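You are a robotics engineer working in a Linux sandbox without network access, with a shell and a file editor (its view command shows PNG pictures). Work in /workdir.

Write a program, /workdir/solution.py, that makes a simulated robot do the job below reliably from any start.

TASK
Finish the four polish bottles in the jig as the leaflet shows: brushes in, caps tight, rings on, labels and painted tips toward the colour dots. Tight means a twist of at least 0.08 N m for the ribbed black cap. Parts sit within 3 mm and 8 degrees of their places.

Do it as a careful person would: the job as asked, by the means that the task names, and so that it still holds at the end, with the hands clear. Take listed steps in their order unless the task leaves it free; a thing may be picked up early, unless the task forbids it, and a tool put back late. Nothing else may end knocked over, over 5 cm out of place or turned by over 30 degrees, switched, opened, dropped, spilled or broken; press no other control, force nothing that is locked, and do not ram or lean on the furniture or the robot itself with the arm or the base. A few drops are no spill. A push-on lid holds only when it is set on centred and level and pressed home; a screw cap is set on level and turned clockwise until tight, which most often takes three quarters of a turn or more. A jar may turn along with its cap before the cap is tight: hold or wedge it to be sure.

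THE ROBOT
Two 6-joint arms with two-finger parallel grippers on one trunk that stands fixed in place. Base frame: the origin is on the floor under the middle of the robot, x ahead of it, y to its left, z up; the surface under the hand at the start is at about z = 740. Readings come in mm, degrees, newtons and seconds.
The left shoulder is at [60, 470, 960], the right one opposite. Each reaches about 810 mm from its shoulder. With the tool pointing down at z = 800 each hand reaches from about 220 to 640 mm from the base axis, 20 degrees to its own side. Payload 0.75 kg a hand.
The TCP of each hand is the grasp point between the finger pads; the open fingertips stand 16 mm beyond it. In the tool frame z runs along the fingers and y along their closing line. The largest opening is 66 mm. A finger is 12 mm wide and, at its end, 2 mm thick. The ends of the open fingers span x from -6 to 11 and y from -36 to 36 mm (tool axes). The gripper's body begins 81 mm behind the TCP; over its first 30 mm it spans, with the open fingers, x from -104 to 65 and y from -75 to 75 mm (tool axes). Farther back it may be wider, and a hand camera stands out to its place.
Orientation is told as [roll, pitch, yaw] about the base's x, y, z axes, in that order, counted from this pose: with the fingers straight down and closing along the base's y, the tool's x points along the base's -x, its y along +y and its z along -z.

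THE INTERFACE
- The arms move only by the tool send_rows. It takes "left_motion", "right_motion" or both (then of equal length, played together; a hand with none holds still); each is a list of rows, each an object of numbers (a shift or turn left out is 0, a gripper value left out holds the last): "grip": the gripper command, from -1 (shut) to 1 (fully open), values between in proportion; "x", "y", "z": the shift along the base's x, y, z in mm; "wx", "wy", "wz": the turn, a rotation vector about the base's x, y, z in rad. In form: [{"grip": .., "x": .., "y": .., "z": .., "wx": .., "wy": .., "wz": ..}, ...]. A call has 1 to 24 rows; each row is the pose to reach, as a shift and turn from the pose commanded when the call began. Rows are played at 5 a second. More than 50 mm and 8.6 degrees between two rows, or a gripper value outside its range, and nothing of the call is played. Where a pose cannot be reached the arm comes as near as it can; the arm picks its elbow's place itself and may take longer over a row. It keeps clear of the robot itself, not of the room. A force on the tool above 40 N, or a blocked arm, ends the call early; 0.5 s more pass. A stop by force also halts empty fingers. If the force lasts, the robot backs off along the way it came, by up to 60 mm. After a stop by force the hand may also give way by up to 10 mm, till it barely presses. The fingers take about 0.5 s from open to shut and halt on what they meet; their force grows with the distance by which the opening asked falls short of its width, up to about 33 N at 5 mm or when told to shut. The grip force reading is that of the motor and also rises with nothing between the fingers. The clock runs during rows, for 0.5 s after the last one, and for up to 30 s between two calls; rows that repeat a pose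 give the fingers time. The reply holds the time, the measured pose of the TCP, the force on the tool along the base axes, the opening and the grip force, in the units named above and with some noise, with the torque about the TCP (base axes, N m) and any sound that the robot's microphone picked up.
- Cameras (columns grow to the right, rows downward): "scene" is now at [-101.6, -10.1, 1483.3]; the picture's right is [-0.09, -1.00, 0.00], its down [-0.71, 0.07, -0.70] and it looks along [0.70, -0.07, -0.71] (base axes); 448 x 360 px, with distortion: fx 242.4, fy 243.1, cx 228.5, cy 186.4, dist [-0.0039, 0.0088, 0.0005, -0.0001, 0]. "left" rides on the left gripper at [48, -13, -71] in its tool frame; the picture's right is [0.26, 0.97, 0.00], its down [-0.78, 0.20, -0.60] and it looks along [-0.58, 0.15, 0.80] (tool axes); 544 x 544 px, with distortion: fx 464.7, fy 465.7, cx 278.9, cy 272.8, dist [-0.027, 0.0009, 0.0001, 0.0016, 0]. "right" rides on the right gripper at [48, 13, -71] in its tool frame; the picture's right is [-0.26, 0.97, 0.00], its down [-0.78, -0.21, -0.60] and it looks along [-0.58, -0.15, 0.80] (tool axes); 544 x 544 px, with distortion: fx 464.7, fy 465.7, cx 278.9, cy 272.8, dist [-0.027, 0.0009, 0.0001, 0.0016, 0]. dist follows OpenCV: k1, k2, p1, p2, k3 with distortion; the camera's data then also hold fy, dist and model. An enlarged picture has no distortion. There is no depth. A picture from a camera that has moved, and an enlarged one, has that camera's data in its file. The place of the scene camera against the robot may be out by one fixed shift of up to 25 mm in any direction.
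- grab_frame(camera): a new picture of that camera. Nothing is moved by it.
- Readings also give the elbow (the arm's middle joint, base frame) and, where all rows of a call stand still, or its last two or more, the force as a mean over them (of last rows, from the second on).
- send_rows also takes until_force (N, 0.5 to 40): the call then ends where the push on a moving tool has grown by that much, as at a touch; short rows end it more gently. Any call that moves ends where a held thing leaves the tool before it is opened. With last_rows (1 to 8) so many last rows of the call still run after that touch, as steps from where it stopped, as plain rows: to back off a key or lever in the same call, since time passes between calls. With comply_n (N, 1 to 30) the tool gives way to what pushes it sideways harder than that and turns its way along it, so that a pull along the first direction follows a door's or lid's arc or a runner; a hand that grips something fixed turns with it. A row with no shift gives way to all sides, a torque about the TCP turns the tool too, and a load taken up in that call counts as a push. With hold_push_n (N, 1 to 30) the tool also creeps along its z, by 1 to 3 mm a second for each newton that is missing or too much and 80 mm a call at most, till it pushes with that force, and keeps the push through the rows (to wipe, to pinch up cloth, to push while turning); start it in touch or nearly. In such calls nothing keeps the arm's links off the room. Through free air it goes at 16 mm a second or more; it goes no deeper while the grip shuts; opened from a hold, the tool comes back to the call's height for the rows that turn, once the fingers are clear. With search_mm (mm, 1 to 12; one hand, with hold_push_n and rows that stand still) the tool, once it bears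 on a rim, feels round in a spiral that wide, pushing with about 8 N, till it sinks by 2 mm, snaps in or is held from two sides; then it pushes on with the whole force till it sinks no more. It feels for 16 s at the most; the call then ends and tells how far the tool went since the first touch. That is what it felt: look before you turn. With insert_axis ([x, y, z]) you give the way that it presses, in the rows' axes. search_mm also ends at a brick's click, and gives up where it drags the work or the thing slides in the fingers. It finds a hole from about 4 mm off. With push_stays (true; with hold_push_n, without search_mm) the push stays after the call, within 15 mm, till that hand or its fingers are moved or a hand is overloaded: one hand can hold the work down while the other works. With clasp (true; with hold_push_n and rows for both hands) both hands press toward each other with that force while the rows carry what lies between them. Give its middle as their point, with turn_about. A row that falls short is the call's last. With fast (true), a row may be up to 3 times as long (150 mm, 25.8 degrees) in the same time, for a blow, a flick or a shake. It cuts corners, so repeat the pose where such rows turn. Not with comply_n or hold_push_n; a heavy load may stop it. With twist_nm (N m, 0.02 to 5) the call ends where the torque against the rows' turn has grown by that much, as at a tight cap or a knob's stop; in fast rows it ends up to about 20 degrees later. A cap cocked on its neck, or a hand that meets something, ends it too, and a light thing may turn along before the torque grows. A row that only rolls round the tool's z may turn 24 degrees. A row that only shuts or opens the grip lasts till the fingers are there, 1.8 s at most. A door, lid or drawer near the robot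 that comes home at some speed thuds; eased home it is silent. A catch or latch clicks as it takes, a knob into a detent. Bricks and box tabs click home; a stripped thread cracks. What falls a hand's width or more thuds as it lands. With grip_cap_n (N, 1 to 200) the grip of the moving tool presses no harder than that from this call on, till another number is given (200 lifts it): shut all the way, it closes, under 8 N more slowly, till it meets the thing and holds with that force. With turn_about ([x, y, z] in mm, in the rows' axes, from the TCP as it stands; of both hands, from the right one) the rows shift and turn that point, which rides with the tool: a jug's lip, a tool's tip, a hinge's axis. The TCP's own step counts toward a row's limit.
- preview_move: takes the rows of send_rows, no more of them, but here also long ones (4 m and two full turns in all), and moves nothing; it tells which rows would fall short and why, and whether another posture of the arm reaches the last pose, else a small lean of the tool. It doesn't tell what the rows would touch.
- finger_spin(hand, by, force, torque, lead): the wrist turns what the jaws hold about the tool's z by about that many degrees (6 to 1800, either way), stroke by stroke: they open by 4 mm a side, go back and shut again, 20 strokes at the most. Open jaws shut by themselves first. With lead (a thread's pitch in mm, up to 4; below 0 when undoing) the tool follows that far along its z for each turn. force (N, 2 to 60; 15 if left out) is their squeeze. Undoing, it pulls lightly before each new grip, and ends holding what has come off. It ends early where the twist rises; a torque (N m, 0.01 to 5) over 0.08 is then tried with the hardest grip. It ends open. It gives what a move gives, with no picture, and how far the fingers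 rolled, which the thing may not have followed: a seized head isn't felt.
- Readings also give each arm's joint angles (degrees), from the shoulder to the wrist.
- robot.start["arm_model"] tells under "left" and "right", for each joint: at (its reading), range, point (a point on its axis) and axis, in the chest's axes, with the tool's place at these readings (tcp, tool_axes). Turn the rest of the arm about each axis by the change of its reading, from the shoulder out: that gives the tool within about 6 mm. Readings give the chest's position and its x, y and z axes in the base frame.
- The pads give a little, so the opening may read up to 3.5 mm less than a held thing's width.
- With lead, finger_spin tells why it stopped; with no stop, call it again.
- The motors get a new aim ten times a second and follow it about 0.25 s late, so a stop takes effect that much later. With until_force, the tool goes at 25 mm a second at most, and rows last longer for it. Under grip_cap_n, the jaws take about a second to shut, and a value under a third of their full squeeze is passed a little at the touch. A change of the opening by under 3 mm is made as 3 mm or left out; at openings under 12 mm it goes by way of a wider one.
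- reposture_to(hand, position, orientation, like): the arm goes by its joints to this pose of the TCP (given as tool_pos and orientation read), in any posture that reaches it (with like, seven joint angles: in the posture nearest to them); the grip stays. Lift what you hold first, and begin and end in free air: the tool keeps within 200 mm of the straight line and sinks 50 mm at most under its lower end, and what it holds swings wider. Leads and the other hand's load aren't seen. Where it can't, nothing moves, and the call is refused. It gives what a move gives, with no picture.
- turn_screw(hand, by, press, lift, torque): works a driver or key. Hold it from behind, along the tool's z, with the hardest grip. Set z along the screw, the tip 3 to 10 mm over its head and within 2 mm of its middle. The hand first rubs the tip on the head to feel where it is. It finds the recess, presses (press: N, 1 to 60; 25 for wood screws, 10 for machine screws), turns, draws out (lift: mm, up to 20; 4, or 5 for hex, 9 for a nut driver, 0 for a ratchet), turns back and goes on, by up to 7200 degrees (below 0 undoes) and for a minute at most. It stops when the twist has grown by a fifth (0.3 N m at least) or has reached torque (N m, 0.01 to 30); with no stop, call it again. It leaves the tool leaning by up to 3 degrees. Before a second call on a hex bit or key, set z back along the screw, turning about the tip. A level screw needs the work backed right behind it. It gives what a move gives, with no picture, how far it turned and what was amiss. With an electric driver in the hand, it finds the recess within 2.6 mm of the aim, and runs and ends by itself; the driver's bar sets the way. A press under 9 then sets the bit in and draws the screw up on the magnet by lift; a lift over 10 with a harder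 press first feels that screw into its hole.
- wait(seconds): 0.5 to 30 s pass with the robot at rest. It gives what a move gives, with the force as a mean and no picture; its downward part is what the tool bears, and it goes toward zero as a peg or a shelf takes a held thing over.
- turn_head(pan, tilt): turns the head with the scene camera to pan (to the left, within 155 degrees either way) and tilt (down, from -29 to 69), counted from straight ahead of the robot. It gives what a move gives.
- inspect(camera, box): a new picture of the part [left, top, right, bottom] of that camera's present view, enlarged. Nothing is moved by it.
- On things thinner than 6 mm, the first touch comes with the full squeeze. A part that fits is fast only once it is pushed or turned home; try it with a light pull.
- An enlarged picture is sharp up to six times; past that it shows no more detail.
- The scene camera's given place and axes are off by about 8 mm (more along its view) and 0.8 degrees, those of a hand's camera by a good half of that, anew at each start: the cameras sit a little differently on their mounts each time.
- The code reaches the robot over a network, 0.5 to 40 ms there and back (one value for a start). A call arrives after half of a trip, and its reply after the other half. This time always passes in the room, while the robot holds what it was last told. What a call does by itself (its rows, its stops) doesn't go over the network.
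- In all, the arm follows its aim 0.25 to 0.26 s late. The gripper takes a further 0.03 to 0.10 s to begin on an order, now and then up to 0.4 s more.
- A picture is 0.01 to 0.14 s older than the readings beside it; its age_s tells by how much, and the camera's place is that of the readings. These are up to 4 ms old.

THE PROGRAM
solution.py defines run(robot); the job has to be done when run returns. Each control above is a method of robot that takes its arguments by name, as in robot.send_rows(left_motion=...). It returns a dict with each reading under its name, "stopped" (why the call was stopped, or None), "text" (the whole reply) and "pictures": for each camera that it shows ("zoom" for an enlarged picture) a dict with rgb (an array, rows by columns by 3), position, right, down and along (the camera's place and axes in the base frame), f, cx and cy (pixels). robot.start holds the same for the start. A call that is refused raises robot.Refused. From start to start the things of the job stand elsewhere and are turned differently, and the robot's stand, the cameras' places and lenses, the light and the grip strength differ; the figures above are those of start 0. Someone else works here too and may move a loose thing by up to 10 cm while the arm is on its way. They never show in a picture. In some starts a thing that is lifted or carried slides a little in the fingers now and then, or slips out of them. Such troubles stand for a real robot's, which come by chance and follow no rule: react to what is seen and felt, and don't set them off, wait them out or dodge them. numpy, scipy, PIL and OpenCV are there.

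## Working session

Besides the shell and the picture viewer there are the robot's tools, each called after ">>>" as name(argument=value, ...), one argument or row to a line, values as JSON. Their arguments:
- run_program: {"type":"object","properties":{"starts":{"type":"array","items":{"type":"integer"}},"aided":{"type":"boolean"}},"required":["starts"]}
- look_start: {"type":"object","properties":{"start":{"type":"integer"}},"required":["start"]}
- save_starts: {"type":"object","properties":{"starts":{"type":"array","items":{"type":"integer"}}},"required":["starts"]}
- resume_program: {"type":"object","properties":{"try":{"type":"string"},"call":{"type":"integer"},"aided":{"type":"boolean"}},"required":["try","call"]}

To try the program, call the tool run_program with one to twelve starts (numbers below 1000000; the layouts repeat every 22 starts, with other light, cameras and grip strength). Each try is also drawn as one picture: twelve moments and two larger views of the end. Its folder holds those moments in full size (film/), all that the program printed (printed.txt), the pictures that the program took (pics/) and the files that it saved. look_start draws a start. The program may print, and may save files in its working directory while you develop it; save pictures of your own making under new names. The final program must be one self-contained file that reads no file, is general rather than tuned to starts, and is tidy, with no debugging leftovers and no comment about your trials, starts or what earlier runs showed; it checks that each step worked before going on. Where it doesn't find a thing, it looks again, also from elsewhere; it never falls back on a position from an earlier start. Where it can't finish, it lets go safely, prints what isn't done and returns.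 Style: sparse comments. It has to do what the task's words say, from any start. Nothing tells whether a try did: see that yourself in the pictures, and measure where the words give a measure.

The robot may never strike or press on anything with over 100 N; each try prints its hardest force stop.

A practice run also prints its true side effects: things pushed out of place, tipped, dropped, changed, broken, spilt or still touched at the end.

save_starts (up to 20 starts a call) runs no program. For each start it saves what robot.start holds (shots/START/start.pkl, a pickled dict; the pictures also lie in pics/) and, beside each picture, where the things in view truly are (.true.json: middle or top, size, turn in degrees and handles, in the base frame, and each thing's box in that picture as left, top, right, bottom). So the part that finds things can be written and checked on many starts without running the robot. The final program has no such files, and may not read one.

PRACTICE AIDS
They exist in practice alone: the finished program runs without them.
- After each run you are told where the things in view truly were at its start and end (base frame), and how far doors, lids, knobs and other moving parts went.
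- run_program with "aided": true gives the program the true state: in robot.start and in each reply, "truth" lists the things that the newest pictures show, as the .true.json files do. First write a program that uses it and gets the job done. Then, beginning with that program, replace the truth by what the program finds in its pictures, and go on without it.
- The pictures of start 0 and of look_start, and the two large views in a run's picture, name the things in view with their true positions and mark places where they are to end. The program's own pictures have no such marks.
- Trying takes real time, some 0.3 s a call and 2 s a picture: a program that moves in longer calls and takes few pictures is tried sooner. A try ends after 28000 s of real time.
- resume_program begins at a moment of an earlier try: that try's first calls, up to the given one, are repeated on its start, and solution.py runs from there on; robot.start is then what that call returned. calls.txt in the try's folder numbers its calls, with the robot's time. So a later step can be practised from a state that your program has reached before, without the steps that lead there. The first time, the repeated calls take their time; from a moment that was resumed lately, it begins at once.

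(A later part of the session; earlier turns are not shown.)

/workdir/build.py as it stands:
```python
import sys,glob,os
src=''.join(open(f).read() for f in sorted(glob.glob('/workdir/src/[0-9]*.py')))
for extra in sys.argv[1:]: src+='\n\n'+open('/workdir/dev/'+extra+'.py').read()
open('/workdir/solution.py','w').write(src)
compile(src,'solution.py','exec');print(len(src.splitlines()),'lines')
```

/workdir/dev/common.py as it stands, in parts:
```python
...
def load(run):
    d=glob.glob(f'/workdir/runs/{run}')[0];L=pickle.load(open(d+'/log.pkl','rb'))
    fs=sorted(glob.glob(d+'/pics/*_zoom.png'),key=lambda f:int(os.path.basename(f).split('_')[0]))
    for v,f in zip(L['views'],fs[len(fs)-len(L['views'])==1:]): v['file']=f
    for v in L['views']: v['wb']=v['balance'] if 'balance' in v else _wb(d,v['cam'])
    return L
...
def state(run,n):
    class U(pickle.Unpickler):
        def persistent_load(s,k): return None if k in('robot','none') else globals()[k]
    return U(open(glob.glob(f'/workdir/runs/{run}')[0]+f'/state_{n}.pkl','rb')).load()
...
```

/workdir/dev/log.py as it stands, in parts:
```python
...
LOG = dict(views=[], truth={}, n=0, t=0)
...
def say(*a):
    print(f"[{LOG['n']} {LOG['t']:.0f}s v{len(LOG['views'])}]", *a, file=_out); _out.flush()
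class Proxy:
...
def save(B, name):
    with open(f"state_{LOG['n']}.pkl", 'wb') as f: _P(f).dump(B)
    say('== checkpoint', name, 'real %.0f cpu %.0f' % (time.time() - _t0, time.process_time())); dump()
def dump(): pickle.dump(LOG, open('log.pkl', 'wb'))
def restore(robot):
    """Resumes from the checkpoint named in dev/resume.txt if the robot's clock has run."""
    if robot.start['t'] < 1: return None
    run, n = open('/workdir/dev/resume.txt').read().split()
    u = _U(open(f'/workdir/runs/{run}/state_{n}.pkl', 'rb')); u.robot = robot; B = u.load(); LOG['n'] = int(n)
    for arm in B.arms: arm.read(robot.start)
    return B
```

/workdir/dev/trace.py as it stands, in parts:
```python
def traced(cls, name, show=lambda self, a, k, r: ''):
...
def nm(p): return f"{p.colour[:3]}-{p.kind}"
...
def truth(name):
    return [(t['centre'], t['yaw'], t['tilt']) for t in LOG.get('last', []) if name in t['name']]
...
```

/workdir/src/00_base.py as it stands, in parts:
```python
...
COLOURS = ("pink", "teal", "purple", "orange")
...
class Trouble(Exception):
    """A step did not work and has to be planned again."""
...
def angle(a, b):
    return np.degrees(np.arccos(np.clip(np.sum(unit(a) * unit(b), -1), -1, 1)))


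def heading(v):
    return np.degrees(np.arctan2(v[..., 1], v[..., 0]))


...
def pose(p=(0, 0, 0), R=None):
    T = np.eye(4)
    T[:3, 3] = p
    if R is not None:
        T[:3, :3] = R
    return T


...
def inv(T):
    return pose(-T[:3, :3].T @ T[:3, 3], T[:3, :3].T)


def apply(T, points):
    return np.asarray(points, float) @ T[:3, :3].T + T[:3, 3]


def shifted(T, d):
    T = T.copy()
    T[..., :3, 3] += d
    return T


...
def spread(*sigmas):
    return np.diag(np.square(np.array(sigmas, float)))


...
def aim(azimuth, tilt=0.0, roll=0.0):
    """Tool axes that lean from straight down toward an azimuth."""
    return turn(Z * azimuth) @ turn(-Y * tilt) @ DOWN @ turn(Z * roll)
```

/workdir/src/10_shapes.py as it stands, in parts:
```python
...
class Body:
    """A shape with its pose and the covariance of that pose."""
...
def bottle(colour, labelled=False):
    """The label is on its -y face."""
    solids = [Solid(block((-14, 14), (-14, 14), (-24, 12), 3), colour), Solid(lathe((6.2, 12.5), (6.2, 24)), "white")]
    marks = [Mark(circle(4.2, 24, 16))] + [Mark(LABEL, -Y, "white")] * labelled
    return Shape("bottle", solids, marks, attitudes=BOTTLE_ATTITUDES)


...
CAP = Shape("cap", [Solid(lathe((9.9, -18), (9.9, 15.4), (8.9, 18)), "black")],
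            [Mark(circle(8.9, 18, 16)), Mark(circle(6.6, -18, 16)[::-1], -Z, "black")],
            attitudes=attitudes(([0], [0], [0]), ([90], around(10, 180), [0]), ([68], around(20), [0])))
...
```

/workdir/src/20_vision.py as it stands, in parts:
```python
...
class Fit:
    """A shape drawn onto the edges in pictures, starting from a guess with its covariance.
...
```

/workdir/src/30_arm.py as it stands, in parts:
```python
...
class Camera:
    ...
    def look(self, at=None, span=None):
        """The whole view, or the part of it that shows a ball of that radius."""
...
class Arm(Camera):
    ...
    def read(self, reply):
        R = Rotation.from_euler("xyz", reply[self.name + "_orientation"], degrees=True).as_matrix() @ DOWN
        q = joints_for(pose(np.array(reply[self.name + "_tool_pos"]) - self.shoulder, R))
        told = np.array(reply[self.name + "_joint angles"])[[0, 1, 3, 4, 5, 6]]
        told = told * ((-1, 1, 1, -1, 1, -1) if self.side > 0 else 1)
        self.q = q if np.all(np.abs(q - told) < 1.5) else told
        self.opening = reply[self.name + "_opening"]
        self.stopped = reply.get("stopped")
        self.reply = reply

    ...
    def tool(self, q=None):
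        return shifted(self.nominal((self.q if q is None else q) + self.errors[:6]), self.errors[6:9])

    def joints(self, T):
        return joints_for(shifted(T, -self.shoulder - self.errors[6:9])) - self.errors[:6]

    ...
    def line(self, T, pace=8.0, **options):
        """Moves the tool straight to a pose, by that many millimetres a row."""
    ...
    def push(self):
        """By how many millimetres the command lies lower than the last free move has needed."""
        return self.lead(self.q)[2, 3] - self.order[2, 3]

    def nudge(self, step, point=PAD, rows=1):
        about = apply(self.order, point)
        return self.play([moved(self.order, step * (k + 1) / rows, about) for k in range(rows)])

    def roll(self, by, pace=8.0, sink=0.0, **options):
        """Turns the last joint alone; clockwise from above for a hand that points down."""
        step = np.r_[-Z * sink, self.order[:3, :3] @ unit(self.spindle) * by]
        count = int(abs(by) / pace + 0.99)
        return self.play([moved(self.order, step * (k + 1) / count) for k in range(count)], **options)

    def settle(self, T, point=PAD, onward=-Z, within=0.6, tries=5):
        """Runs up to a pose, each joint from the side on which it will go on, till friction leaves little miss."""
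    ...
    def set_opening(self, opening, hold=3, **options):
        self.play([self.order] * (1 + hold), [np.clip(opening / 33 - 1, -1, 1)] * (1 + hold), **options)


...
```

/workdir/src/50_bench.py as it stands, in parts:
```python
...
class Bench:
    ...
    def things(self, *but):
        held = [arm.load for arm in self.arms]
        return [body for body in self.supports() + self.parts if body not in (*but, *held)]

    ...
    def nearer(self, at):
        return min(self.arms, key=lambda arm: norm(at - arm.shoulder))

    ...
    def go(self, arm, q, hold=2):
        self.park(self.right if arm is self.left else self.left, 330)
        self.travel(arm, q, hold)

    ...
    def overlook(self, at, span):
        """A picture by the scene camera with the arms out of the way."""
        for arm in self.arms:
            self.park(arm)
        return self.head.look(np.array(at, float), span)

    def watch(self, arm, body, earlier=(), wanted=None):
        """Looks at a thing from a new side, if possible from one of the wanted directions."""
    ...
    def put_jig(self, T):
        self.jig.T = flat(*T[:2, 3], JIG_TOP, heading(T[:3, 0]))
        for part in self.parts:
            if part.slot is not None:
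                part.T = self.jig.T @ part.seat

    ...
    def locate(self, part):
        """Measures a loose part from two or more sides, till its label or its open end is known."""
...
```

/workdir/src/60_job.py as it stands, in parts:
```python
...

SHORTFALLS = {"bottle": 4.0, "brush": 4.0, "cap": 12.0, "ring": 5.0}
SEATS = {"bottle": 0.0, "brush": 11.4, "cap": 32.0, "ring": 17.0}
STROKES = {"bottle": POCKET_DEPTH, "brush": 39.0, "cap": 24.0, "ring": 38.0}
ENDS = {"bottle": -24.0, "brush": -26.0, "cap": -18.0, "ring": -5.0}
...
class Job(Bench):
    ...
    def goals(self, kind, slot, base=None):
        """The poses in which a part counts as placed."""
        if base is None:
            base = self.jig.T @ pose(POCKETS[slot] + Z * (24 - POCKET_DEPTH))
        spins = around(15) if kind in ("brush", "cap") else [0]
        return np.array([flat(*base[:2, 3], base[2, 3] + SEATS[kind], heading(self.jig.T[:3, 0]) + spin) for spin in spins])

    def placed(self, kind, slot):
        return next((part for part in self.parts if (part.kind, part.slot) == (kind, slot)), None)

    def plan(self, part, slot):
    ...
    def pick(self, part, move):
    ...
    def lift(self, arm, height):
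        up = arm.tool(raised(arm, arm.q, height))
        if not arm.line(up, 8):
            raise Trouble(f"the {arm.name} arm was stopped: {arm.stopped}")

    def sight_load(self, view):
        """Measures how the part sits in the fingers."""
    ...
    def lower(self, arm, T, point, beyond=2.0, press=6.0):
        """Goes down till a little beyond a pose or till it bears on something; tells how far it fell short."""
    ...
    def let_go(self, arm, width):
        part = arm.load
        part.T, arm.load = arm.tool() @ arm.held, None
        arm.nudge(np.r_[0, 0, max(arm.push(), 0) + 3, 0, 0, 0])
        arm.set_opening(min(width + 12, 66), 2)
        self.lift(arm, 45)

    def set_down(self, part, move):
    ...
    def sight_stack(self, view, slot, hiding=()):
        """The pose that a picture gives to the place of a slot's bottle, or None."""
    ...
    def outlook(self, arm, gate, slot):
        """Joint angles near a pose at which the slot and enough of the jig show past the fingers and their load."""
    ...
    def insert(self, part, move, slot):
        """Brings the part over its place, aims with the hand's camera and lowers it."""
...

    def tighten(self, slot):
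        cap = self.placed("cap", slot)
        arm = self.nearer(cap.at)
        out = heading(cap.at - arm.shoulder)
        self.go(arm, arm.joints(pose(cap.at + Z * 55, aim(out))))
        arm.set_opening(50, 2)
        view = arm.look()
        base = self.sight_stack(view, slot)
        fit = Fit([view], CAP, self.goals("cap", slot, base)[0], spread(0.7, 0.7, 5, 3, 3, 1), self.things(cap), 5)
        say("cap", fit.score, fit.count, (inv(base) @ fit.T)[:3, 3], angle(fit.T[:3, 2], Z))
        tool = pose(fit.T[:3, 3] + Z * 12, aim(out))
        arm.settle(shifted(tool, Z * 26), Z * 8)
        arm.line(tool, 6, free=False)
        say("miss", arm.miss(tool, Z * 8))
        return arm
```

>>> resume_program(
  try="028_start1",
  call=549,
  aided=true,
)

```text
start 1: the program ran to its end; ended at 907 s after 67 calls; force stops 0; side effects: pb cap1 is still touched; picture: runs/029_start1/film.png
truly, at the start (base frame, mm): capping jig middle [538.0, 131.0, 752.0], turned 13.0 degrees; square pink bottle middle [609.0, 272.0, 772.0], turned -90.0 degrees; pink swatch ring middle [542.0, 348.0, 753.0], turned -90.0 degrees; square teal bottle middle [477.0, 272.0, 772.0], turned -90.0 degrees; bottle brush middle [543.0, -209.0, 778.0], turned -90.0 degrees; teal swatch ring middle [686.0, 369.0, 753.0], turned 0.0 degrees; square purple bottle middle [669.0, 243.0, 772.0], turned -24.0 degrees; bottle brush middle [609.0, -209.0, 778.0], turned -90.0 degrees; purple swatch ring middle [476.0, 348.0, 753.0], turned -90.0 degrees; square orange bottle middle [543.0, 272.0, 772.0], turned -90.0 degrees; bottle brush middle [675.0, -209.0, 778.0], turned -90.0 degrees; orange swatch ring middle [608.0, 348.0, 753.0], turned -90.0 degrees; ribbed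 black cap middle [496.0, -156.0, 754.0], turned 46.0 degrees; ribbed black cap middle [427.0, -161.0, 750.0], turned 153.0 degrees; ribbed black cap middle [459.0, -339.0, 750.0], turned -56.0 degrees; ribbed black cap middle [498.0, -295.0, 758.0], turned 150.0 degrees
truly, at the end (base frame, mm): capping jig middle [368.0, -41.0, 752.0], turned 52.0 degrees; square pink bottle middle [299.0, -124.0, 775.0], turned 49.0 degrees; pink swatch ring middle [542.0, 348.0, 753.0], turned -90.0 degrees; square teal bottle middle [344.0, -68.0, 773.0], turned 52.0 degrees; teal swatch ring middle [686.0, 369.0, 753.0], turned 0.0 degrees; square purple bottle middle [388.0, -11.0, 773.0], turned 52.0 degrees; purple swatch ring middle [476.0, 348.0, 753.0], turned -90.0 degrees; square orange bottle middle [433.0, 46.0, 773.0], turned 52.0 degrees; orange swatch ring middle [608.0, 348.0, 753.0], turned -90.0 degrees; ribbed black cap middle [299.0, -124.0, 805.0], turned 64.0 degrees; ribbed black cap middle [459.0, -339.0, 750.0], turned -56.0 degrees; brush board middle [573.0, -248.0, 765.0], turned -89.0 degrees; bottle board middle [576.0, 310.0, 744.0], turned -90.0 degrees; black powder jar middle [446.0, -490.0, 761.0], turned -90.0 degrees; yellow powder jar middle [511.0, -490.0, 761.0], turned -90.0 degrees
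```

```bash
cd /workdir; W=260 ./lg | sed 's/\[[0-9]* [0-9]*s v[0-9]*\]//' | tail -42
```

```text
## 029_start1
 turn q5 152.1 lag 0.42 at [ 293.04 -124.6 815.77] F [0.7, -2.0, 1.4] M [-0.1, -0.16, 0.15] o 18.8 [([300.0, -123.0, 806.0], -49.0, 1)] [(52.0, 752.0), (50.0, 774.0)]
 open q5 152.5 lag 0.04 at [ 291.48 -125.13 815.95] F [-1.0, -2.3, 1.0] M [-0.06, 0.06, 0.13] o 33.6 [([299.0, -124.0, 805.0], -49.0, 0)] [(52.0, 752.0), (52.0, 773.0)]
 back q5 -146.5 lag -0.82 at [ 290.98 -124.33 815.02] F [-0.9, -0.6, 0.8] M [0.02, 0.04, -0.13] o 33.6 [([299.0, -124.0, 805.0], -49.0, 0)] [(52.0, 752.0), (52.0, 773.0)]
 shut q5 -147.1 lag -0.33 at [ 290.4 -125.55 815.11] F [-0.4, 0.3, -0.5] M [-0.13, -0.03, -0.09] o 18.8 [([299.0, -124.0, 805.0], -49.0, 0)] [(52.0, 752.0), (52.0, 773.0)]
 == checkpoint fourth real 21 cpu 1
 turn q5 -138.0 lag 0.56 at [ 290.43 -125.27 815.63] F [-2.7, -3.5, 1.2] M [0.21, -0.14, 0.14] o 18.8 [([299.0, -125.0, 806.0], -58.0, 0)] [(52.0, 752.0), (52.0, 774.0)]
 turn q5 -127.8 lag 0.34 at [ 290.39 -124.75 815.87] F [-1.7, -2.6, 0.7] M [0.13, -0.17, 0.15] o 18.8 [([299.0, -124.0, 806.0], -68.0, 0)] [(52.0, 752.0), (50.0, 774.0)]
 turn q5 -117.8 lag 0.33 at [ 290.29 -124.55 815.87] F [-1.1, -2.7, 0.6] M [0.12, -0.12, 0.16] o 18.8 [([299.0, -124.0, 806.0], -78.0, 1)] [(52.0, 752.0), (51.0, 774.0)]
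 turn q5 -108.0 lag 0.51 at [ 290.19 -124.35 815.96] F [-1.1, -2.9, -0.7] M [0.02, 0.01, 0.17] o 18.8 [([299.0, -125.0, 806.0], -88.0, 1)] [(52.0, 752.0), (52.0, 774.0)]
 turn q5 -98.0 lag 0.49 at [ 290.26 -123.74 815.83] F [1.0, 1.4, -0.4] M [0.02, -0.02, 0.2] o 18.8 [([299.0, -125.0, 806.0], -98.0, 1)] [(52.0, 752.0), (52.0, 774.0)]
 turn q5 -88.1 lag 0.57 at [ 290.37 -123.34 815.91] F [0.5, 0.3, -0.4] M [0.01, -0.03, 0.17] o 18.8 [([299.0, -125.0, 806.0], -108.0, 1)] [(52.0, 752.0), (52.0, 774.0)]
 turn q5 -78.5 lag 0.86 at [ 290.52 -122.93 815.97] F [1.5, 3.1, -0.2] M [-0.01, -0.06, 0.19] o 18.8 [([299.0, -124.0, 806.0], -118.0, 1)] [(52.0, 752.0), (52.0, 774.0)]
 turn q5 -67.8 lag 0.36 at [ 290.75 -122.52 816.05] F [-0.7, -1.5, -0.6] M [0.31, -0.15, 0.1] o 18.8 [([299.0, -124.0, 806.0], -128.0, 1)] [(52.0, 752.0), (52.0, 775.0)]
 turn q5 -57.4 lag 0.06 at [ 290.99 -121.93 816.35] F [-0.7, -0.9, -0.6] M [0.15, -0.04, 0.1] o 18.8 [([299.0, -124.0, 806.0], -138.0, 1)] [(52.0, 752.0), (52.0, 775.0)]
 turn q5 -47.5 lag 0.17 at [ 291.39 -121.72 816.53] F [0.1, 0.6, -0.2] M [0.24, -0.18, 0.1] o 18.8 [([299.0, -124.0, 806.0], -148.0, 1)] [(52.0, 752.0), (52.0, 775.0)]
 turn q5 -37.8 lag 0.49 at [ 291.77 -122.11 816.42] F [0.1, -1.7, -0.1] M [0.28, -0.3, 0.16] o 18.8 [([299.0, -124.0, 807.0], -158.0, 1)] [(52.0, 752.0), (52.0, 775.0)]
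 turn q5 -28.3 lag 0.81 at [ 292.05 -122.11 816.51] F [0.4, 0.3, -0.3] M [0.08, -0.18, 0.17] o 18.8 [([298.0, -124.0, 807.0], -168.0, 1)] [(52.0, 752.0), (52.0, 775.0)]
 turn q5 -18.0 lag 0.53 at [ 292.45 -122.21 816.52] F [0.2, -1.0, -0.7] M [0.11, -0.25, 0.2] o 18.8 [([298.0, -124.0, 807.0], -178.0, 1)] [(52.0, 752.0), (52.0, 775.0)]
 turn q5 -8.1 lag 0.55 at [ 292.52 -122.1 816.5 ] F [0.5, 0.2, 0.0] M [0.16, -0.25, 0.2] o 18.8 [([298.0, -124.0, 807.0], 172.0, 1)] [(52.0, 752.0), (52.0, 776.0)]
 turn q5 2.1 lag 0.37 at [ 292.64 -122.1 816.61] F [1.5, 1.1, 1.5] M [0.14, -0.09, 0.06] o 18.8 [([298.0, -124.0, 807.0], 161.0, 1)] [(52.0, 752.0), (52.0, 776.0)]
 turn q5 12.2 lag 0.37 at [ 292.95 -122.3 816.52] F [2.5, 1.9, 0.3] M [0.13, -0.17, 0.16] o 18.8 [([298.0, -124.0, 807.0], 151.0, 1)] [(52.0, 752.0), (52.0, 776.0)]
 turn q5 22.0 lag 0.47 at [ 293.24 -122.4 816.52] F [1.5, 1.6, 0.7] M [0.13, -0.2, 0.1] o 18.8 [([298.0, -124.0, 807.0], 142.0, 1)] [(52.0, 752.0), (52.0, 776.0)]
 turn q5 31.8 lag 0.47 at [ 293.49 -122.69 816.41] F [2.4, 1.2, 0.1] M [0.15, -0.18, 0.1] o 18.8 [([298.0, -124.0, 806.0], 131.0, 1)] [(52.0, 752.0), (52.0, 776.0)]
 turn q5 42.2 lag 0.25 at [ 293.4 -123.08 815.9 ] F [2.2, 1.0, 1.1] M [0.14, -0.19, 0.09] o 18.8 [([298.0, -124.0, 806.0], 121.0, 1)] [(52.0, 752.0), (52.0, 775.0)]
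 turn q5 52.1 lag 0.23 at [ 293.4 -123.39 815.82] F [0.5, -1.3, -0.2] M [0.23, -0.26, 0.15] o 18.8 [([297.0, -124.0, 806.0], 111.0, 2)] [(52.0, 752.0), (52.0, 775.0)]
 turn q5 62.6 lag -0.29 at [ 293.39 -123.59 815.52] F [3.3, 2.0, 0.2] M [0.17, -0.07, 0.06] o 18.8 [([297.0, -123.0, 805.0], 101.0, 2)] [(52.0, 752.0), (52.0, 775.0)]
 turn q5 72.2 lag 0.19 at [ 293.3 -123.99 815.23] F [-1.0, -3.7, -0.2] M [0.25, -0.32, 0.2] o 18.8 [([297.0, -123.0, 805.0], 91.0, 2)] [(52.0, 752.0), (52.0, 775.0)]
 turn q5 82.4 lag 0.07 at [ 293.82 -123.99 815.34] F [0.8, -0.4, 0.3] M [0.23, -0.16, 0.17] o 18.8 [([298.0, -123.0, 805.0], 81.0, 2)] [(52.0, 752.0), (50.0, 775.0)]
 turn q5 91.9 lag 0.55 at [ 293.81 -123.99 815.23] F [3.7, 2.4, -0.2] M [-0.1, -0.05, 0.27] o 18.8 [([298.0, -123.0, 805.0], 71.0, 2)] [(52.0, 752.0), (50.0, 775.0)]
 turn q5 102.0 lag 0.45 at [ 293.42 -124.19 815.16] F [0.0, -1.8, -0.2] M [0.28, -0.1, 0.35] o 18.8 [([298.0, -123.0, 805.0], 64.0, 2)] [(52.0, 752.0), (49.0, 775.0)]
 turn q5 111.5 lag 0.95 at [ 292.5 -123.49 815.13] F [1.7, 0.6, 1.0] M [-0.04, 0.01, 0.48] o 19.2 [([299.0, -123.0, 805.0], 64.0, 2)] [(52.0, 752.0), (49.0, 775.0)]
 turn q5 121.8 lag 0.76 at [ 292.13 -123. 815.13] F [2.5, 2.2, 1.5] M [-0.08, -0.06, 0.36] o 19.2 [([299.0, -124.0, 805.0], 64.0, 1)] [(52.0, 752.0), (49.0, 775.0)]
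 turn q5 131.7 lag 0.97 at [ 292.26 -123.1 815.14] F [-1.0, -2.5, 0.4] M [0.19, -0.13, 0.35] o 18.8 [([299.0, -124.0, 805.0], 64.0, 1)] [(52.0, 752.0), (49.0, 775.0)]
```

```bash
cd /workdir; python3 - <<'EOF'
s=open('src/60_job.py').read()
i=s.index('    def tighten(self, slot):')
s=s[:i]+'''    # ---- screwing the caps down

    def sight_cap(self, view, slot):
        """The pose of a cap in a picture and its height over the middle of its bottle."""
        cap, base = self.placed("cap", slot), self.sight_stack(view, slot)
        if base is None:
            raise Trouble("the jig has moved")
        fit = max((Fit([view], CAP, pose(base[:3, 3] + Z * height), spread(0.7, 0.7, 3, 3, 3, 1), self.things(cap), 3)
                   for height in (31, 37)), key=lambda fit: fit.score)
        if fit.score < 0.5:
            self.parts.remove(cap)
            raise Trouble("the cap is not on its bottle")
        return fit.T, fit.T[2, 3] - base[2, 3]

    def screw(self, arm, at):
        """Turns a cap stroke by stroke till the twist stays up; tells by how much it has risen."""
        idle, high = [], []
        for _ in range(5):
            arm.roll(6)
            idle.append(arm.twist)
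        for _ in range(6):
            arm.roll(-158 - arm.q[5])
            arm.nudge(np.r_[(at - apply(arm.tool(), Z * 8)) * 0.7, 0, 0, 0])
            arm.set_opening(0, 3)
            if abs(arm.opening - 19) > 2.5:
                raise Trouble("the fingers missed the cap")
            while arm.q[5] < 145 + 15 * bool(high):
                if not arm.roll(4 if high else 16, sink=0 if high else 0.12):
                    raise Trouble(f"the {arm.name} arm was stopped: {arm.stopped}")
                rise = arm.twist - np.median(idle)
                high = high + [rise] if np.mean(high + [rise]) > TIGHT * 1.4 else []
                if len(high) == 5:
                    arm.set_opening(34, 2)
                    return np.mean(high)
                idle += [arm.twist] * (not high)
            arm.set_opening(34, 2)
        return 0.0

    def tighten(self, slot):
        cap = self.placed("cap", slot)
        arm = self.nearer(cap.at)
        axes = aim(heading(cap.at - arm.shoulder))
        arm.set_opening(50, 1)
        self.go(arm, arm.joints(pose(cap.at + Z * 58, axes)))
        at = self.sight_cap(arm.look(), slot)[0][:3, 3] + Z * 4
        arm.settle(pose(at + Z * 34, axes), Z * 8, within=1.0)
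        if not arm.line(pose(at + Z * 8, axes), 6, free=False):
            raise Trouble("the hand met something")
        twist = self.screw(arm, at)
        self.lift(arm, 50)
        T, height = self.sight_cap(self.watch(arm, cap), slot)
        cap.seat[2, 3] = cap.seat[2, 3] - cap.at[2] + self.placed("bottle", slot).at[2] + height
        self.put_jig(self.jig.T)
        if twist < TIGHT or height > 32.5:
            raise Trouble("the cap is not tight")
        cap.tight = True
'''
s=s.replace('"cap": 32.0, "ring": 17.0}','"cap": 38.0, "ring": 17.0}').replace('SHORTFALLS = {"bottle": 4.0, "brush": 4.0, "cap": 12.0','SHORTFALLS = {"bottle": 4.0, "brush": 4.0, "cap": 5.0').replace('"brush": 39.0, "cap": 24.0','"brush": 39.0, "cap": 18.0')
s=s.replace('SHORTFALLS = {','TIGHT = 0.08\nSHORTFALLS = {')
open('src/60_job.py','w').write(s)
s=open('src/30_arm.py').read()
s=s.replace('''        self.stopped = reply.get("stopped")
''','''        self.stopped, self.twist = reply.get("stopped"), reply[self.name + "_moment"][2]
''')
open('src/30_arm.py','w').write(s)
EOF
cat >> dev/trace.py <<'EOF'
traced(Job, 'sight_cap', lambda s, a, k, r: f'height {r[1]:.1f} tilt {angle(r[0][:3,2],Z):.1f} truth {[t for t in truth("ribbed") if t[0][2]>790]}')
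_screw = Job.screw
def screw(self, arm, at):
    n = LOG['n']; r = _screw(self, arm, at)
    tw = [m[2][arm.name + '_moment'][2] for m in LOG['moves'] if m[0] > n]
    say('screw', '%.2f' % r, 'calls', len(tw), 'idle', tw[:5], 'median', np.median(tw), 'sd %.3f' % np.std([t for t in tw[:-8] if t > -.02]), 'last', tw[-9:]); return r
Job.screw = screw
EOF
cat > dev/t2.py <<'EOF'
def run(robot):
    robot=Proxy(robot);B=restore(robot)
    for p in B.parts: p.views=[]
    for a in B.arms: a.spindle=0*Z
    try:
        slot=0
        say([(nm(p),p.slot) for p in B.parts])
        B.tighten(0);save(B,'tight')
        part=next(p for p in B.parts if (p.kind,p.colour)==('ring',COLOURS[slot]))
        for k in range(4):
            if not part.located: B.locate(part)
            move=B.plan(part,slot);B.pick(part,move)
            if move.final: break
            B.set_down(part,move)
        save(B,'ring held');LOG['fine']=1
        B.insert(part,move,slot)
        B.overlook(B.jig.at,150);say(truth('capping'),truth(COLOURS[slot]))
    except Exception: traceback.print_exc()
    dump()
EOF
ls runs/023_start1/state*; echo "023_start1 495" > dev/resume.txt; python3 build.py log trace t2
```

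```text
runs/023_start1/state_495.pkl
runs/023_start1/state_502.pkl
2060 lines
```

>>> resume_program(
  try="023_start1",
  call=495,
  aided=true,
)

```text
start 1: the program ran to its end; ended at 989 s after 152 calls; force stops 0; side effects: pb ring0 is still touched; picture: runs/030_start1/film.png
truly, at the start (base frame, mm): capping jig middle [538.0, 131.0, 752.0], turned 13.0 degrees; square pink bottle middle [609.0, 272.0, 772.0], turned -90.0 degrees; pink swatch ring middle [542.0, 348.0, 753.0], turned -90.0 degrees; square teal bottle middle [477.0, 272.0, 772.0], turned -90.0 degrees; bottle brush middle [543.0, -209.0, 778.0], turned -90.0 degrees; teal swatch ring middle [686.0, 369.0, 753.0], turned 0.0 degrees; square purple bottle middle [669.0, 243.0, 772.0], turned -24.0 degrees; bottle brush middle [609.0, -209.0, 778.0], turned -90.0 degrees; purple swatch ring middle [476.0, 348.0, 753.0], turned -90.0 degrees; square orange bottle middle [543.0, 272.0, 772.0], turned -90.0 degrees; bottle brush middle [675.0, -209.0, 778.0], turned -90.0 degrees; orange swatch ring middle [608.0, 348.0, 753.0], turned -90.0 degrees; ribbed black cap middle [496.0, -156.0, 754.0], turned 46.0 degrees; ribbed black cap middle [427.0, -161.0, 750.0], turned 153.0 degrees; ribbed black cap middle [459.0, -339.0, 750.0], turned -56.0 degrees; ribbed black cap middle [498.0, -295.0, 758.0], turned 150.0 degrees
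truly, at the end (base frame, mm): capping jig middle [368.0, -41.0, 752.0], turned 52.0 degrees; square pink bottle middle [300.0, -124.0, 773.0], turned 52.0 degrees; pink swatch ring middle [309.0, -131.0, 838.0], turned 52.0 degrees; square teal bottle middle [344.0, -68.0, 773.0], turned 52.0 degrees; bottle brush middle [344.0, -68.0, 785.0], turned -69.0 degrees; teal swatch ring middle [686.0, 369.0, 753.0], turned 0.0 degrees; square purple bottle middle [388.0, -11.0, 773.0], turned 52.0 degrees; purple swatch ring middle [476.0, 348.0, 753.0], turned -90.0 degrees; orange swatch ring middle [608.0, 348.0, 753.0], turned -90.0 degrees; ribbed black cap middle [300.0, -124.0, 803.0], turned 67.0 degrees; ribbed black cap middle [459.0, -339.0, 750.0], turned -56.0 degrees; ribbed black cap middle [494.0, -299.0, 758.0], turned 150.0 degrees; black powder jar middle [446.0, -490.0, 761.0], turned -90.0 degrees; purple powder jar middle [446.0, -555.0, 761.0], turned -90.0 degrees; yellow powder jar middle [511.0, -490.0, 761.0], turned -90.0 degrees; beige powder jar middle [511.0, -555.0, 761.0], turned -90.0 degrees
Traceback (most recent call last):
  File "solution.py", line 2057, in run
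    B.insert(part,move,slot)
    ~~~~~~~~^^^^^^^^^^^^^^^^
  File "solution.py", line 1873, in insert
    raise Trouble(f"the {kind} does not go in")
<run_path>.Trouble: the ring does not go in
```

```bash
cd /workdir; W=330 ./lg | tail -52; cat runs/030*/printed.txt | tail
```

```text
## 030_start1
[495 778s v0] [('pin-bottle', 0), ('tea-bottle', 1), ('pur-bottle', 2), ('ora-bottle', 3), ('pin-ring', None), ('tea-ring', None), ('pur-ring', None), ('ora-ring', None), ('bla-cap', 0), ('bla-cap', None), ('bla-cap', None), ('bla-cap', None), ('whi-brush', 0), ('whi-brush', 1), ('whi-brush', 2), ('whi-brush', 3)]
[498 784s v1] sight_stack off jig [0.29 0.48 7.61] yaw 0.1
[498 784s v1] sight_cap height 38.5 tilt 0.5 truth [([299.0, -123.0, 811.0], 67.0, 0)]
[499 785s v1] settle 1 [ 0.16 0.87 0.31 -0.29 0.12 0.1 ]
[596 903s v1] screw 0.25 calls 96 idle [0.07, 0.12, 0.18, 0.16, 0.11] median 0.11499999999999999 sd 0.045 last [0.13, 0.1, 0.19, 0.49, 0.36, 0.36, 0.32, 0.31, 0.18]
[600 910s v2] sight_stack off jig [-0.14 0.01 7.59] yaw -0.9
[600 910s v2] sight_cap height 31.1 tilt 0.6 truth [([300.0, -124.0, 803.0], 66.0, 0)]
[600 910s v2] == checkpoint tight real 63 cpu 1
[606 922s v4] locate pin-ring (548.6,347.6,752.6) yaw -91 tilt 0.3 views 2 oriented True
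[606 922s v4] plan pin-ring left final True cost 2.8 w 28.0 open 44 tilt 18/18 camup 0.3/0.3 to (293.5,-123.9,790.0) yaw 52 tilt 0.0
[612 932s v5] settle 2 [ 0.73 -0.55 0.39 -0.08 -0.22 -0.21]
[617 938s v5] pick pin-ring (548.5,347.6,752.5) yaw -91 tilt 0.6 opening 26.8 held [-0.03 0. 1.75]
[617 938s v5] == checkpoint ring held real 74 cpu 3
[620 948s v6] sight_load 0.87 n112 [ 0.39 0.1 0.15 -0.24 -0.47 -0.29] sd [0.04 0.03 0.14 0.4 0.36 0.12]
[620 948s v6] sight_stack off jig [-0.06 -0.42 9.23] yaw -1.3
[624 956s v6] settle 3 [-0.25 -0.38 -0.45 0.17 -0.35 0.01]
[625 957s v6] lower step [-0.13 -0.19 -4. ] went [ 1.5 0.04 -4.9 ] push -1.0 F [0.6, -3.8, 3.9]
[626 958s v6] lower step [-0.88 -0.21 -6.49] went [-0.31 0.63 -6.08] push -0.6 F [-1.0, 3.0, 3.0]
[627 960s v6] lower step [-0.72 -0.53 -8.32] went [ 0.44 -0.99 -1.75] push 5.9 F [-3.9, 10.0, 6.3]
[628 960s v6] lower step [-0. -0. -2.09] went [ 0.1 -0.34 -0.19] push 7.8 F [-3.9, 10.2, 7.4]
[628 960s v6] lower short 29.5 miss [ -1.99 0.27 -29.54 0.51 0.43 -0.09] F [-3.9, 10.2, 7.4]
[631 964s v7] sight_load 0.85 n112 [-0.08 0. 0. -0.04 -1.02 0. ] sd [0.04 0.03 0.14 0.43 0.36 0.12]
[631 964s v7] sight_stack off jig [ 0.47 -0.58 9.17] yaw -0.3
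[634 971s v7] settle 2 [ 0.46 -0.22 1.95 -0.1 0.03 0.27]
[635 972s v7] lower step [ 0.23 -0.11 -4. ] went [ 0.39 -1.44 -0.28] push 3.7 F [1.2, -2.1, 3.1]
[636 972s v7] lower step [ 0. 0. -4.25] went [ 0.39 -0.78 -1.98] push 6.0 F [0.5, -3.2, 6.3]
[636 972s v7] lower short 37.8 miss [ -0.32 2. -37.8 0.44 0.19 0.4 ] F [0.5, -3.2, 6.3]
[639 976s v8] sight_load 0.85 n112 [-0.03 -0.01 0.03 -0.02 -0. -0.03] sd [0.04 0.04 0.15 0.44 0.37 0.14]
[639 976s v8] sight_stack off jig [ 0.11 -0.5 8.94] yaw -0.5
[643 984s v8] settle 3 [-0.19 -0.25 0.97 0.19 -0.11 0.17]
[644 985s v8] lower step [-0.09 -0.12 -4. ] went [ 0.29 1.5 -6.12] push -2.1 F [-3.1, 10.3, 0.3]
[645 986s v8] lower step [-0.24 -0.87 -7.06] went [ 0.53 -0.6 -4.86] push 0.1 F [-3.2, 6.9, 2.6]
[646 987s v8] lower step [-0.51 -0.57 -7.91] went [ 0.94 -2.63 -0.23] push 7.8 F [-2.2, 3.4, 8.0]
[646 987s v8] lower short 29.8 miss [ -1.95 1.48 -29.82 0.27 0.24 -0.06] F [-2.2, 3.4, 8.0]
Traceback (most recent call last):
  File "solution.py", line 2057, in run
    B.insert(part,move,slot)
    ~~~~~~~~^^^^^^^^^^^^^^^^
  File "solution.py", line 1873, in insert
    raise Trouble(f"the {kind} does not go in")
<run_path>.Trouble: the ring does not go in
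```

```bash
cd /workdir; ./vw 030_start1 4-7 2 1.0; python3 - <<'EOF'
exec(open('/workdir/dev/common.py').read())
L=load('030_start1')
for i in (4,5,6,7):
    print(i,[(t['name'],t['centre'],t['size'],t['yaw'],t['tilt']) for t in L['views'][i]['truth'] if 'pink' in t['name'] or ('cap' in t['name'] and t['centre'][2]>790)])
EOF
```

```text
4 [('square pink bottle', [300.0, -124.0, 773.0], [28.0, 28.0, 48.0], 51.0, 0), ('pink swatch ring', [542.0, 348.0, 753.0], [28.0, 50.0, 11.0], -90.0, 0), ('ribbed black cap', [300.0, -124.0, 803.0], [20.0, 20.0, 36.0], 66.0, 0)]
5 [('square pink bottle', [300.0, -124.0, 773.0], [28.0, 28.0, 48.0], 51.0, 0), ('pink swatch ring', [308.0, -61.0, 876.0], [28.0, 50.0, 11.0], 52.0, 0), ('ribbed black cap', [300.0, -124.0, 803.0], [20.0, 20.0, 36.0], 66.0, 0)]
6 [('square pink bottle', [300.0, -124.0, 773.0], [28.0, 28.0, 48.0], 52.0, 0), ('pink swatch ring', [305.0, -63.0, 878.0], [28.0, 50.0, 11.0], 52.0, 1), ('ribbed black cap', [300.0, -124.0, 803.0], [20.0, 20.0, 36.0], 67.0, 0)]
7 [('square pink bottle', [300.0, -124.0, 773.0], [28.0, 28.0, 48.0], 52.0, 0), ('pink swatch ring', [308.0, -63.0, 878.0], [28.0, 50.0, 11.0], 52.0, 1), ('ribbed black cap', [300.0, -124.0, 803.0], [20.0, 20.0, 36.0], 67.0, 0)]
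```

View /workdir/m1.png

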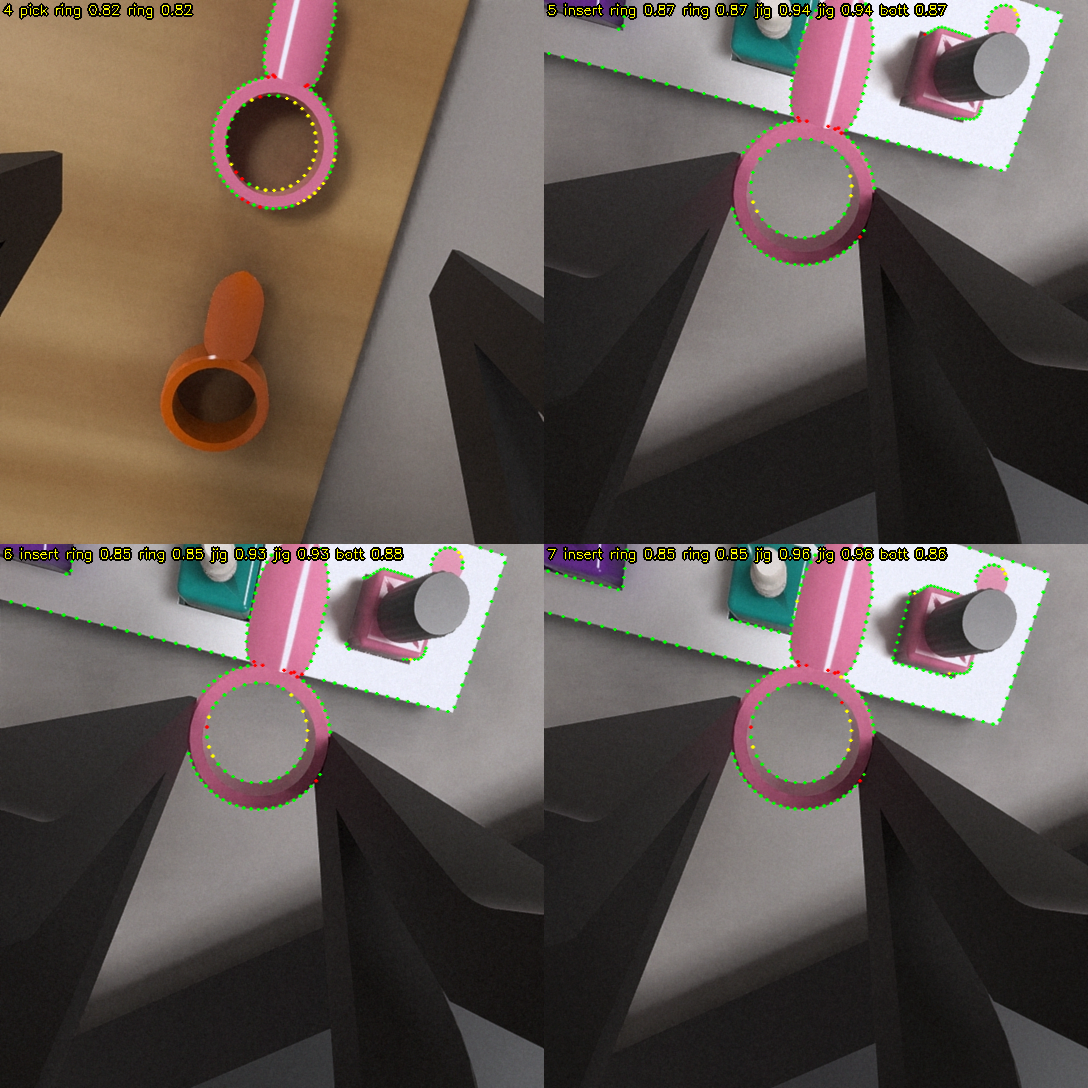

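```bash
cd /workdir; ls runs/030_start1/state*; python3 - <<'EOF'
exec(open('/workdir/dev/common.py').read())
L=load('030_start1');B=state('030_start1',617);a=B.left
print(a.held[:3,3], a.errors)
for i in (5,6,7):
    v=L['views'][i];T=v['tool']@a.held
    print(i,apply(T,(0,-11.3,0.2)),[t['centre'] for t in v['truth'] if 'pink sw' in t['name']])
print(B.jig.T[:3,3],B.placed('bottle',0).at)
for n,k,r in L['moves']:
    if 620<n<630 or n>640:
        a.read(r);T=a.tool()@a.held;print(n,T[:3,3],r['left_contact_force'],r['left_moment'],r['left_opening'])
EOF
```

```text
runs/030_start1/state_600.pkl
runs/030_start1/state_617.pkl
[ 2.91  0.   16.18] [-0.62  0.03  0.37  1.88  0.24 -4.48 -1.19 -1.59  0.82 -1.99  5.18  2.74 -0.62 -0.27 -0.09]
5 [302.65 -61.74 878.04] [[308.0, -61.0, 876.0]]
6 [300.15 -64.46 880.11] [[305.0, -63.0, 878.0]]
7 [303.28 -63.2  880.65] [[308.0, -63.0, 878.0]]
[363.07 -41.21 765.  ] [ 293.49 -123.87  773.  ]
621 [ 293.17 -124.24  844.08] [-6.2, 17.0, -0.1] [-0.11, -0.03, 0.06] 26.8
622 [ 293.09 -127.21  833.79] [-1.3, 4.0, 2.1] [-0.05, 0.02, -0.09] 26.8
623 [ 293.22 -125.75  833.55] [-1.9, 5.5, 1.2] [-0.1, 0.06, -0.05] 26.8
624 [ 293.89 -124.68  833.71] [-0.5, -0.6, 2.5] [0.1, 0.07, -0.05] 26.8
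625 [ 295.35 -124.63  828.8 ] [0.6, -3.8, 3.9] [0.12, 0.1, -0.02] 26.8
626 [ 295.04 -124.    822.72] [-1.0, 3.0, 3.0] [0.03, 0.04, -0.05] 26.8
627 [ 295.46 -124.97  820.97] [-3.9, 10.0, 6.3] [0.1, 0.12, -0.02] 26.8
628 [ 295.56 -125.3   820.78] [-3.9, 10.2, 7.4] [0.13, 0.06, -0.04] 26.8
629 [ 294.93 -123.33  838.92] [-0.1, 0.3, -5.2] [-0.09, -0.06, 0.04] 26.8
641 [ 292.37 -124.28  830.82] [-2.0, 7.0, 0.0] [-0.1, -0.01, -0.1] 26.8
642 [ 292.84 -126.41  835.09] [1.0, -1.7, 3.1] [0.07, 0.09, -0.08] 26.8
643 [ 293.85 -124.61  832.04] [-0.2, -1.5, 2.6] [0.06, 0.05, -0.03] 26.8
644 [ 294.15 -123.16  825.93] [-3.1, 10.3, 0.3] [-0.11, 0.03, -0.08] 26.8
645 [ 294.66 -123.76  821.06] [-3.2, 6.9, 2.6] [0.07, 0.11, -0.05] 26.8
646 [ 295.58 -126.34  820.83] [-2.2, 3.4, 8.0] [0.2, 0.09, -0.05] 26.8
647 [ 295.09 -124.58  840.59] [2.3, -6.2, -2.7] [-0.05, -0.05, 0.05] 26.8
```

```bash
cd /workdir; cat > dev/t2.py <<'EOF'
def run(robot):
    robot=Proxy(robot);B=restore(robot)
    for p in B.parts: p.views=[]
    try:
        arm=B.left;part=arm.load;slot=0;LOG['fine']=1
        def note(tag):
            arm.look(arm.tool()[:3,3],45)
            say(tag,(arm.tool()@arm.held)[:3,3],[(t['centre'],t['yaw'],t['tilt']) for t in LOG['last'] if 'pink' in t['name'] or ('ribbed' in t['name'] and t['centre'][2]>790)])
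        target=B.goals('ring',0)[0];above=Z*42
        B.go(arm,B.outlook(arm,shifted(target@inv(arm.held),above),slot))
        view=arm.look();B.sight_load(view);load=Body(part.shape,arm.tool()@arm.held)
        base=B.sight_stack(view,slot,[load]);target=B.goals('ring',0,base)[0]
        tool,point=target@inv(arm.held),apply(arm.held,Z*-5)
        arm.line(shifted(tool,above+Z*14),hold=0);arm.settle(shifted(tool,above+Z*4),point);note('gate')
        B.lower(arm,tool,point);note('stall');save(B,'stall')
        B.head.look(part.at*0+target[:3,3]+Z*25,45)
        for k in range(5):
            arm.nudge(np.r_[0,0,-3,0,0,0],point);note('push')
            if arm.push()<3 or arm.push()>22: break
        B.lower(arm,tool,point,press=12);note('stall')
        B.let_go(arm,28);note('free')
    except Exception: traceback.print_exc()
    dump()
EOF
echo "030_start1 617" > dev/resume.txt; python3 build.py log trace t2
```

```text
2064 lines
```

>>> resume_program(
  try="030_start1",
  call=617,
  aided=true,
)

```text
start 1: the program ran to its end; ended at 969 s after 29 calls; force stops 0; side effects: none; picture: runs/031_start1/film.png
truly, at the start (base frame, mm): capping jig middle [538.0, 131.0, 752.0], turned 13.0 degrees; square pink bottle middle [609.0, 272.0, 772.0], turned -90.0 degrees; pink swatch ring middle [542.0, 348.0, 753.0], turned -90.0 degrees; square teal bottle middle [477.0, 272.0, 772.0], turned -90.0 degrees; bottle brush middle [543.0, -209.0, 778.0], turned -90.0 degrees; teal swatch ring middle [686.0, 369.0, 753.0], turned 0.0 degrees; square purple bottle middle [669.0, 243.0, 772.0], turned -24.0 degrees; bottle brush middle [609.0, -209.0, 778.0], turned -90.0 degrees; purple swatch ring middle [476.0, 348.0, 753.0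], turned -90.0 degrees; square orange bottle middle [543.0, 272.0, 772.0], turned -90.0 degrees; bottle brush middle [675.0, -209.0, 778.0], turned -90.0 degrees; orange swatch ring middle [608.0, 348.0, 753.0], turned -90.0 degrees; ribbed black cap middle [496.0, -156.0, 754.0], turned 46.0 degrees; ribbed black cap middle [427.0, -161.0, 750.0], turned 153.0 degrees; ribbed black cap middle [459.0, -339.0, 750.0], turned -56.0 degrees; ribbed black cap middle [498.0, -295.0, 758.0], turned 150.0 degrees
truly, at the end (base frame, mm): capping jig middle [368.0, -41.0, 752.0], turned 52.0 degrees; square pink bottle middle [299.0, -124.0, 773.0], turned 52.0 degrees; pink swatch ring middle [309.0, -130.0, 790.0], turned 56.0 degrees; square teal bottle middle [344.0, -68.0, 773.0], turned 52.0 degrees; bottle brush middle [344.0, -68.0, 785.0], turned -69.0 degrees; teal swatch ring middle [686.0, 369.0, 753.0], turned 0.0 degrees; purple swatch ring middle [476.0, 348.0, 753.0], turned -90.0 degrees; orange swatch ring middle [608.0, 348.0, 753.0], turned -90.0 degrees; ribbed black cap middle [299.0, -124.0, 803.0], turned 67.0 degrees; ribbed black cap middle [459.0, -339.0, 750.0], turned -56.0 degrees; ribbed black cap middle [494.0, -299.0, 758.0], turned 150.0 degrees; black powder jar middle [446.0, -490.0, 761.0], turned -90.0 degrees; purple powder jar middle [446.0, -555.0, 761.0], turned -90.0 degrees; yellow powder jar middle [511.0, -490.0, 761.0], turned -90.0 degrees; beige powder jar middle [511.0, -555.0, 761.0], turned -90.0 degrees; green lacquer bottle middle [576.0, -490.0, 774.0], turned -90.0 degrees
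```

```bash
cd /workdir; W=230 ./lg | tail -42; ./vw 031_start1 1-6 3 .8
```

```text
## 031_start1
[620 948s v1] sight_load 0.87 n113 [ 0.4 0.09 0.15 -0.25 -0.41 -0.31] sd [0.04 0.03 0.14 0.41 0.36 0.13]
[620 948s v1] sight_stack off jig [-0. -0.42 9.16] yaw -1.2
[625 958s v1] settle 4 [ 0.6 0.14 -0.17 -0.33 -0.07 0.13]
[626 958s v2] gate [ 293.19 -125.6 837.33] [([300.0, -124.0, 773.0], 51.0, 0), ([307.0, -131.0, 835.0], 52.0, 0), ([300.0, -124.0, 803.0], 66.0, 0)]
[627 959s v2] lower step [ 0.3 0.07 -4. ] went [ 0.5 -0.87 -2.68] push 1.3 F [-1.2, 3.3, 1.8]
[628 960s v2] lower step [ 0.05 0.51 -6. ] went [ 0.35 -0.29 -4.79] push 2.6 F [-0.1, -2.4, 2.9]
[629 961s v2] lower step [-0.12 0.65 -5.45] went [ 1.2 -1.17 -0.8 ] push 7.1 F [2.6, -10.9, 8.3]
[629 961s v2] lower short 37.9 miss [ -1.45 2.48 -37.91 0.56 0.47 0.11] F [2.6, -10.9, 8.3]
[630 961s v3] stall [ 295.18 -127.87 829.06] [([300.0, -125.0, 773.0], 51.0, 2), ([309.0, -133.0, 827.0], 52.0, 1), ([301.0, -125.0, 804.0], 66.0, 2)]
[630 961s v3] == checkpoint stall real 80 cpu 1
[632 962s v4] run step [ 0 0 -3] went [ 0.52 -0.61 0.14] push 10.2 F [2.7, -10.9, 9.9]
[633 962s v5] push [ 295.69 -128.45 829.2 ] [([300.0, -125.0, 773.0], 52.0, 2), ([310.0, -134.0, 827.0], 52.0, 1), ([301.0, -126.0, 804.0], 67.0, 3)]
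[634 963s v5] run step [ 0 0 -3] went [ 0.54 -0.8 -0.05] push 13.2 F [1.8, -8.5, 10.6]
[635 963s v6] push [ 296.21 -129.23 829.15] [([300.0, -125.0, 773.0], 52.0, 3), ([310.0, -135.0, 827.0], 52.0, 1), ([301.0, -126.0, 804.0], 67.0, 3)]
[636 963s v6] run step [ 0 0 -3] went [-0.86 2.33 -8.61] push 7.6 F [-0.3, 0.3, 6.0]
[637 963s v7] push [ 295.39 -126.95 820.54] [([300.0, -125.0, 773.0], 52.0, 0), ([309.0, -133.0, 818.0], 52.0, 1), ([300.0, -125.0, 803.0], 67.0, 0)]
[638 964s v7] run step [ 0 0 -3] went [ 0.47 -1.08 -0.04] push 10.5 F [2.3, -5.3, 9.3]
[639 964s v8] push [ 295.84 -128.01 820.5 ] [([300.0, -125.0, 773.0], 52.0, 1), ([310.0, -133.0, 818.0], 52.0, 2), ([300.0, -125.0, 803.0], 67.0, 1)]
[640 965s v8] run step [ 0 0 -3] went [ 0.82 -0.91 0.24] push 13.8 F [1.0, -6.1, 10.8]
[641 965s v9] push [ 296.65 -128.9 820.74] [([300.0, -125.0, 773.0], 52.0, 2), ([310.0, -134.0, 818.0], 52.0, 4), ([301.0, -126.0, 804.0], 67.0, 2)]
[641 965s v9] lower short 29.6 miss [ -2.93 3.55 -29.58 0.97 0.76 0.2 ] F [1.0, -6.1, 10.8]
[642 965s v10] stall [ 296.65 -128.9 820.74] [([300.0, -125.0, 773.0], 52.0, 2), ([310.0, -134.0, 818.0], 52.0, 4), ([301.0, -126.0, 804.0], 67.0, 2)]
[643 966s v10] let_go step [ 0. 0. 16.78] went [-2.39 6.3 -2.16] push -5.2 F [-4.7, 10.7, 0.8]
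[646 969s v11] free [ 295.68 -123.46 859.54] [([299.0, -124.0, 773.0], 52.0, 0), ([309.0, -130.0, 790.0], 56.0, 0), ([299.0, -124.0, 803.0], 67.0, 0)]
```

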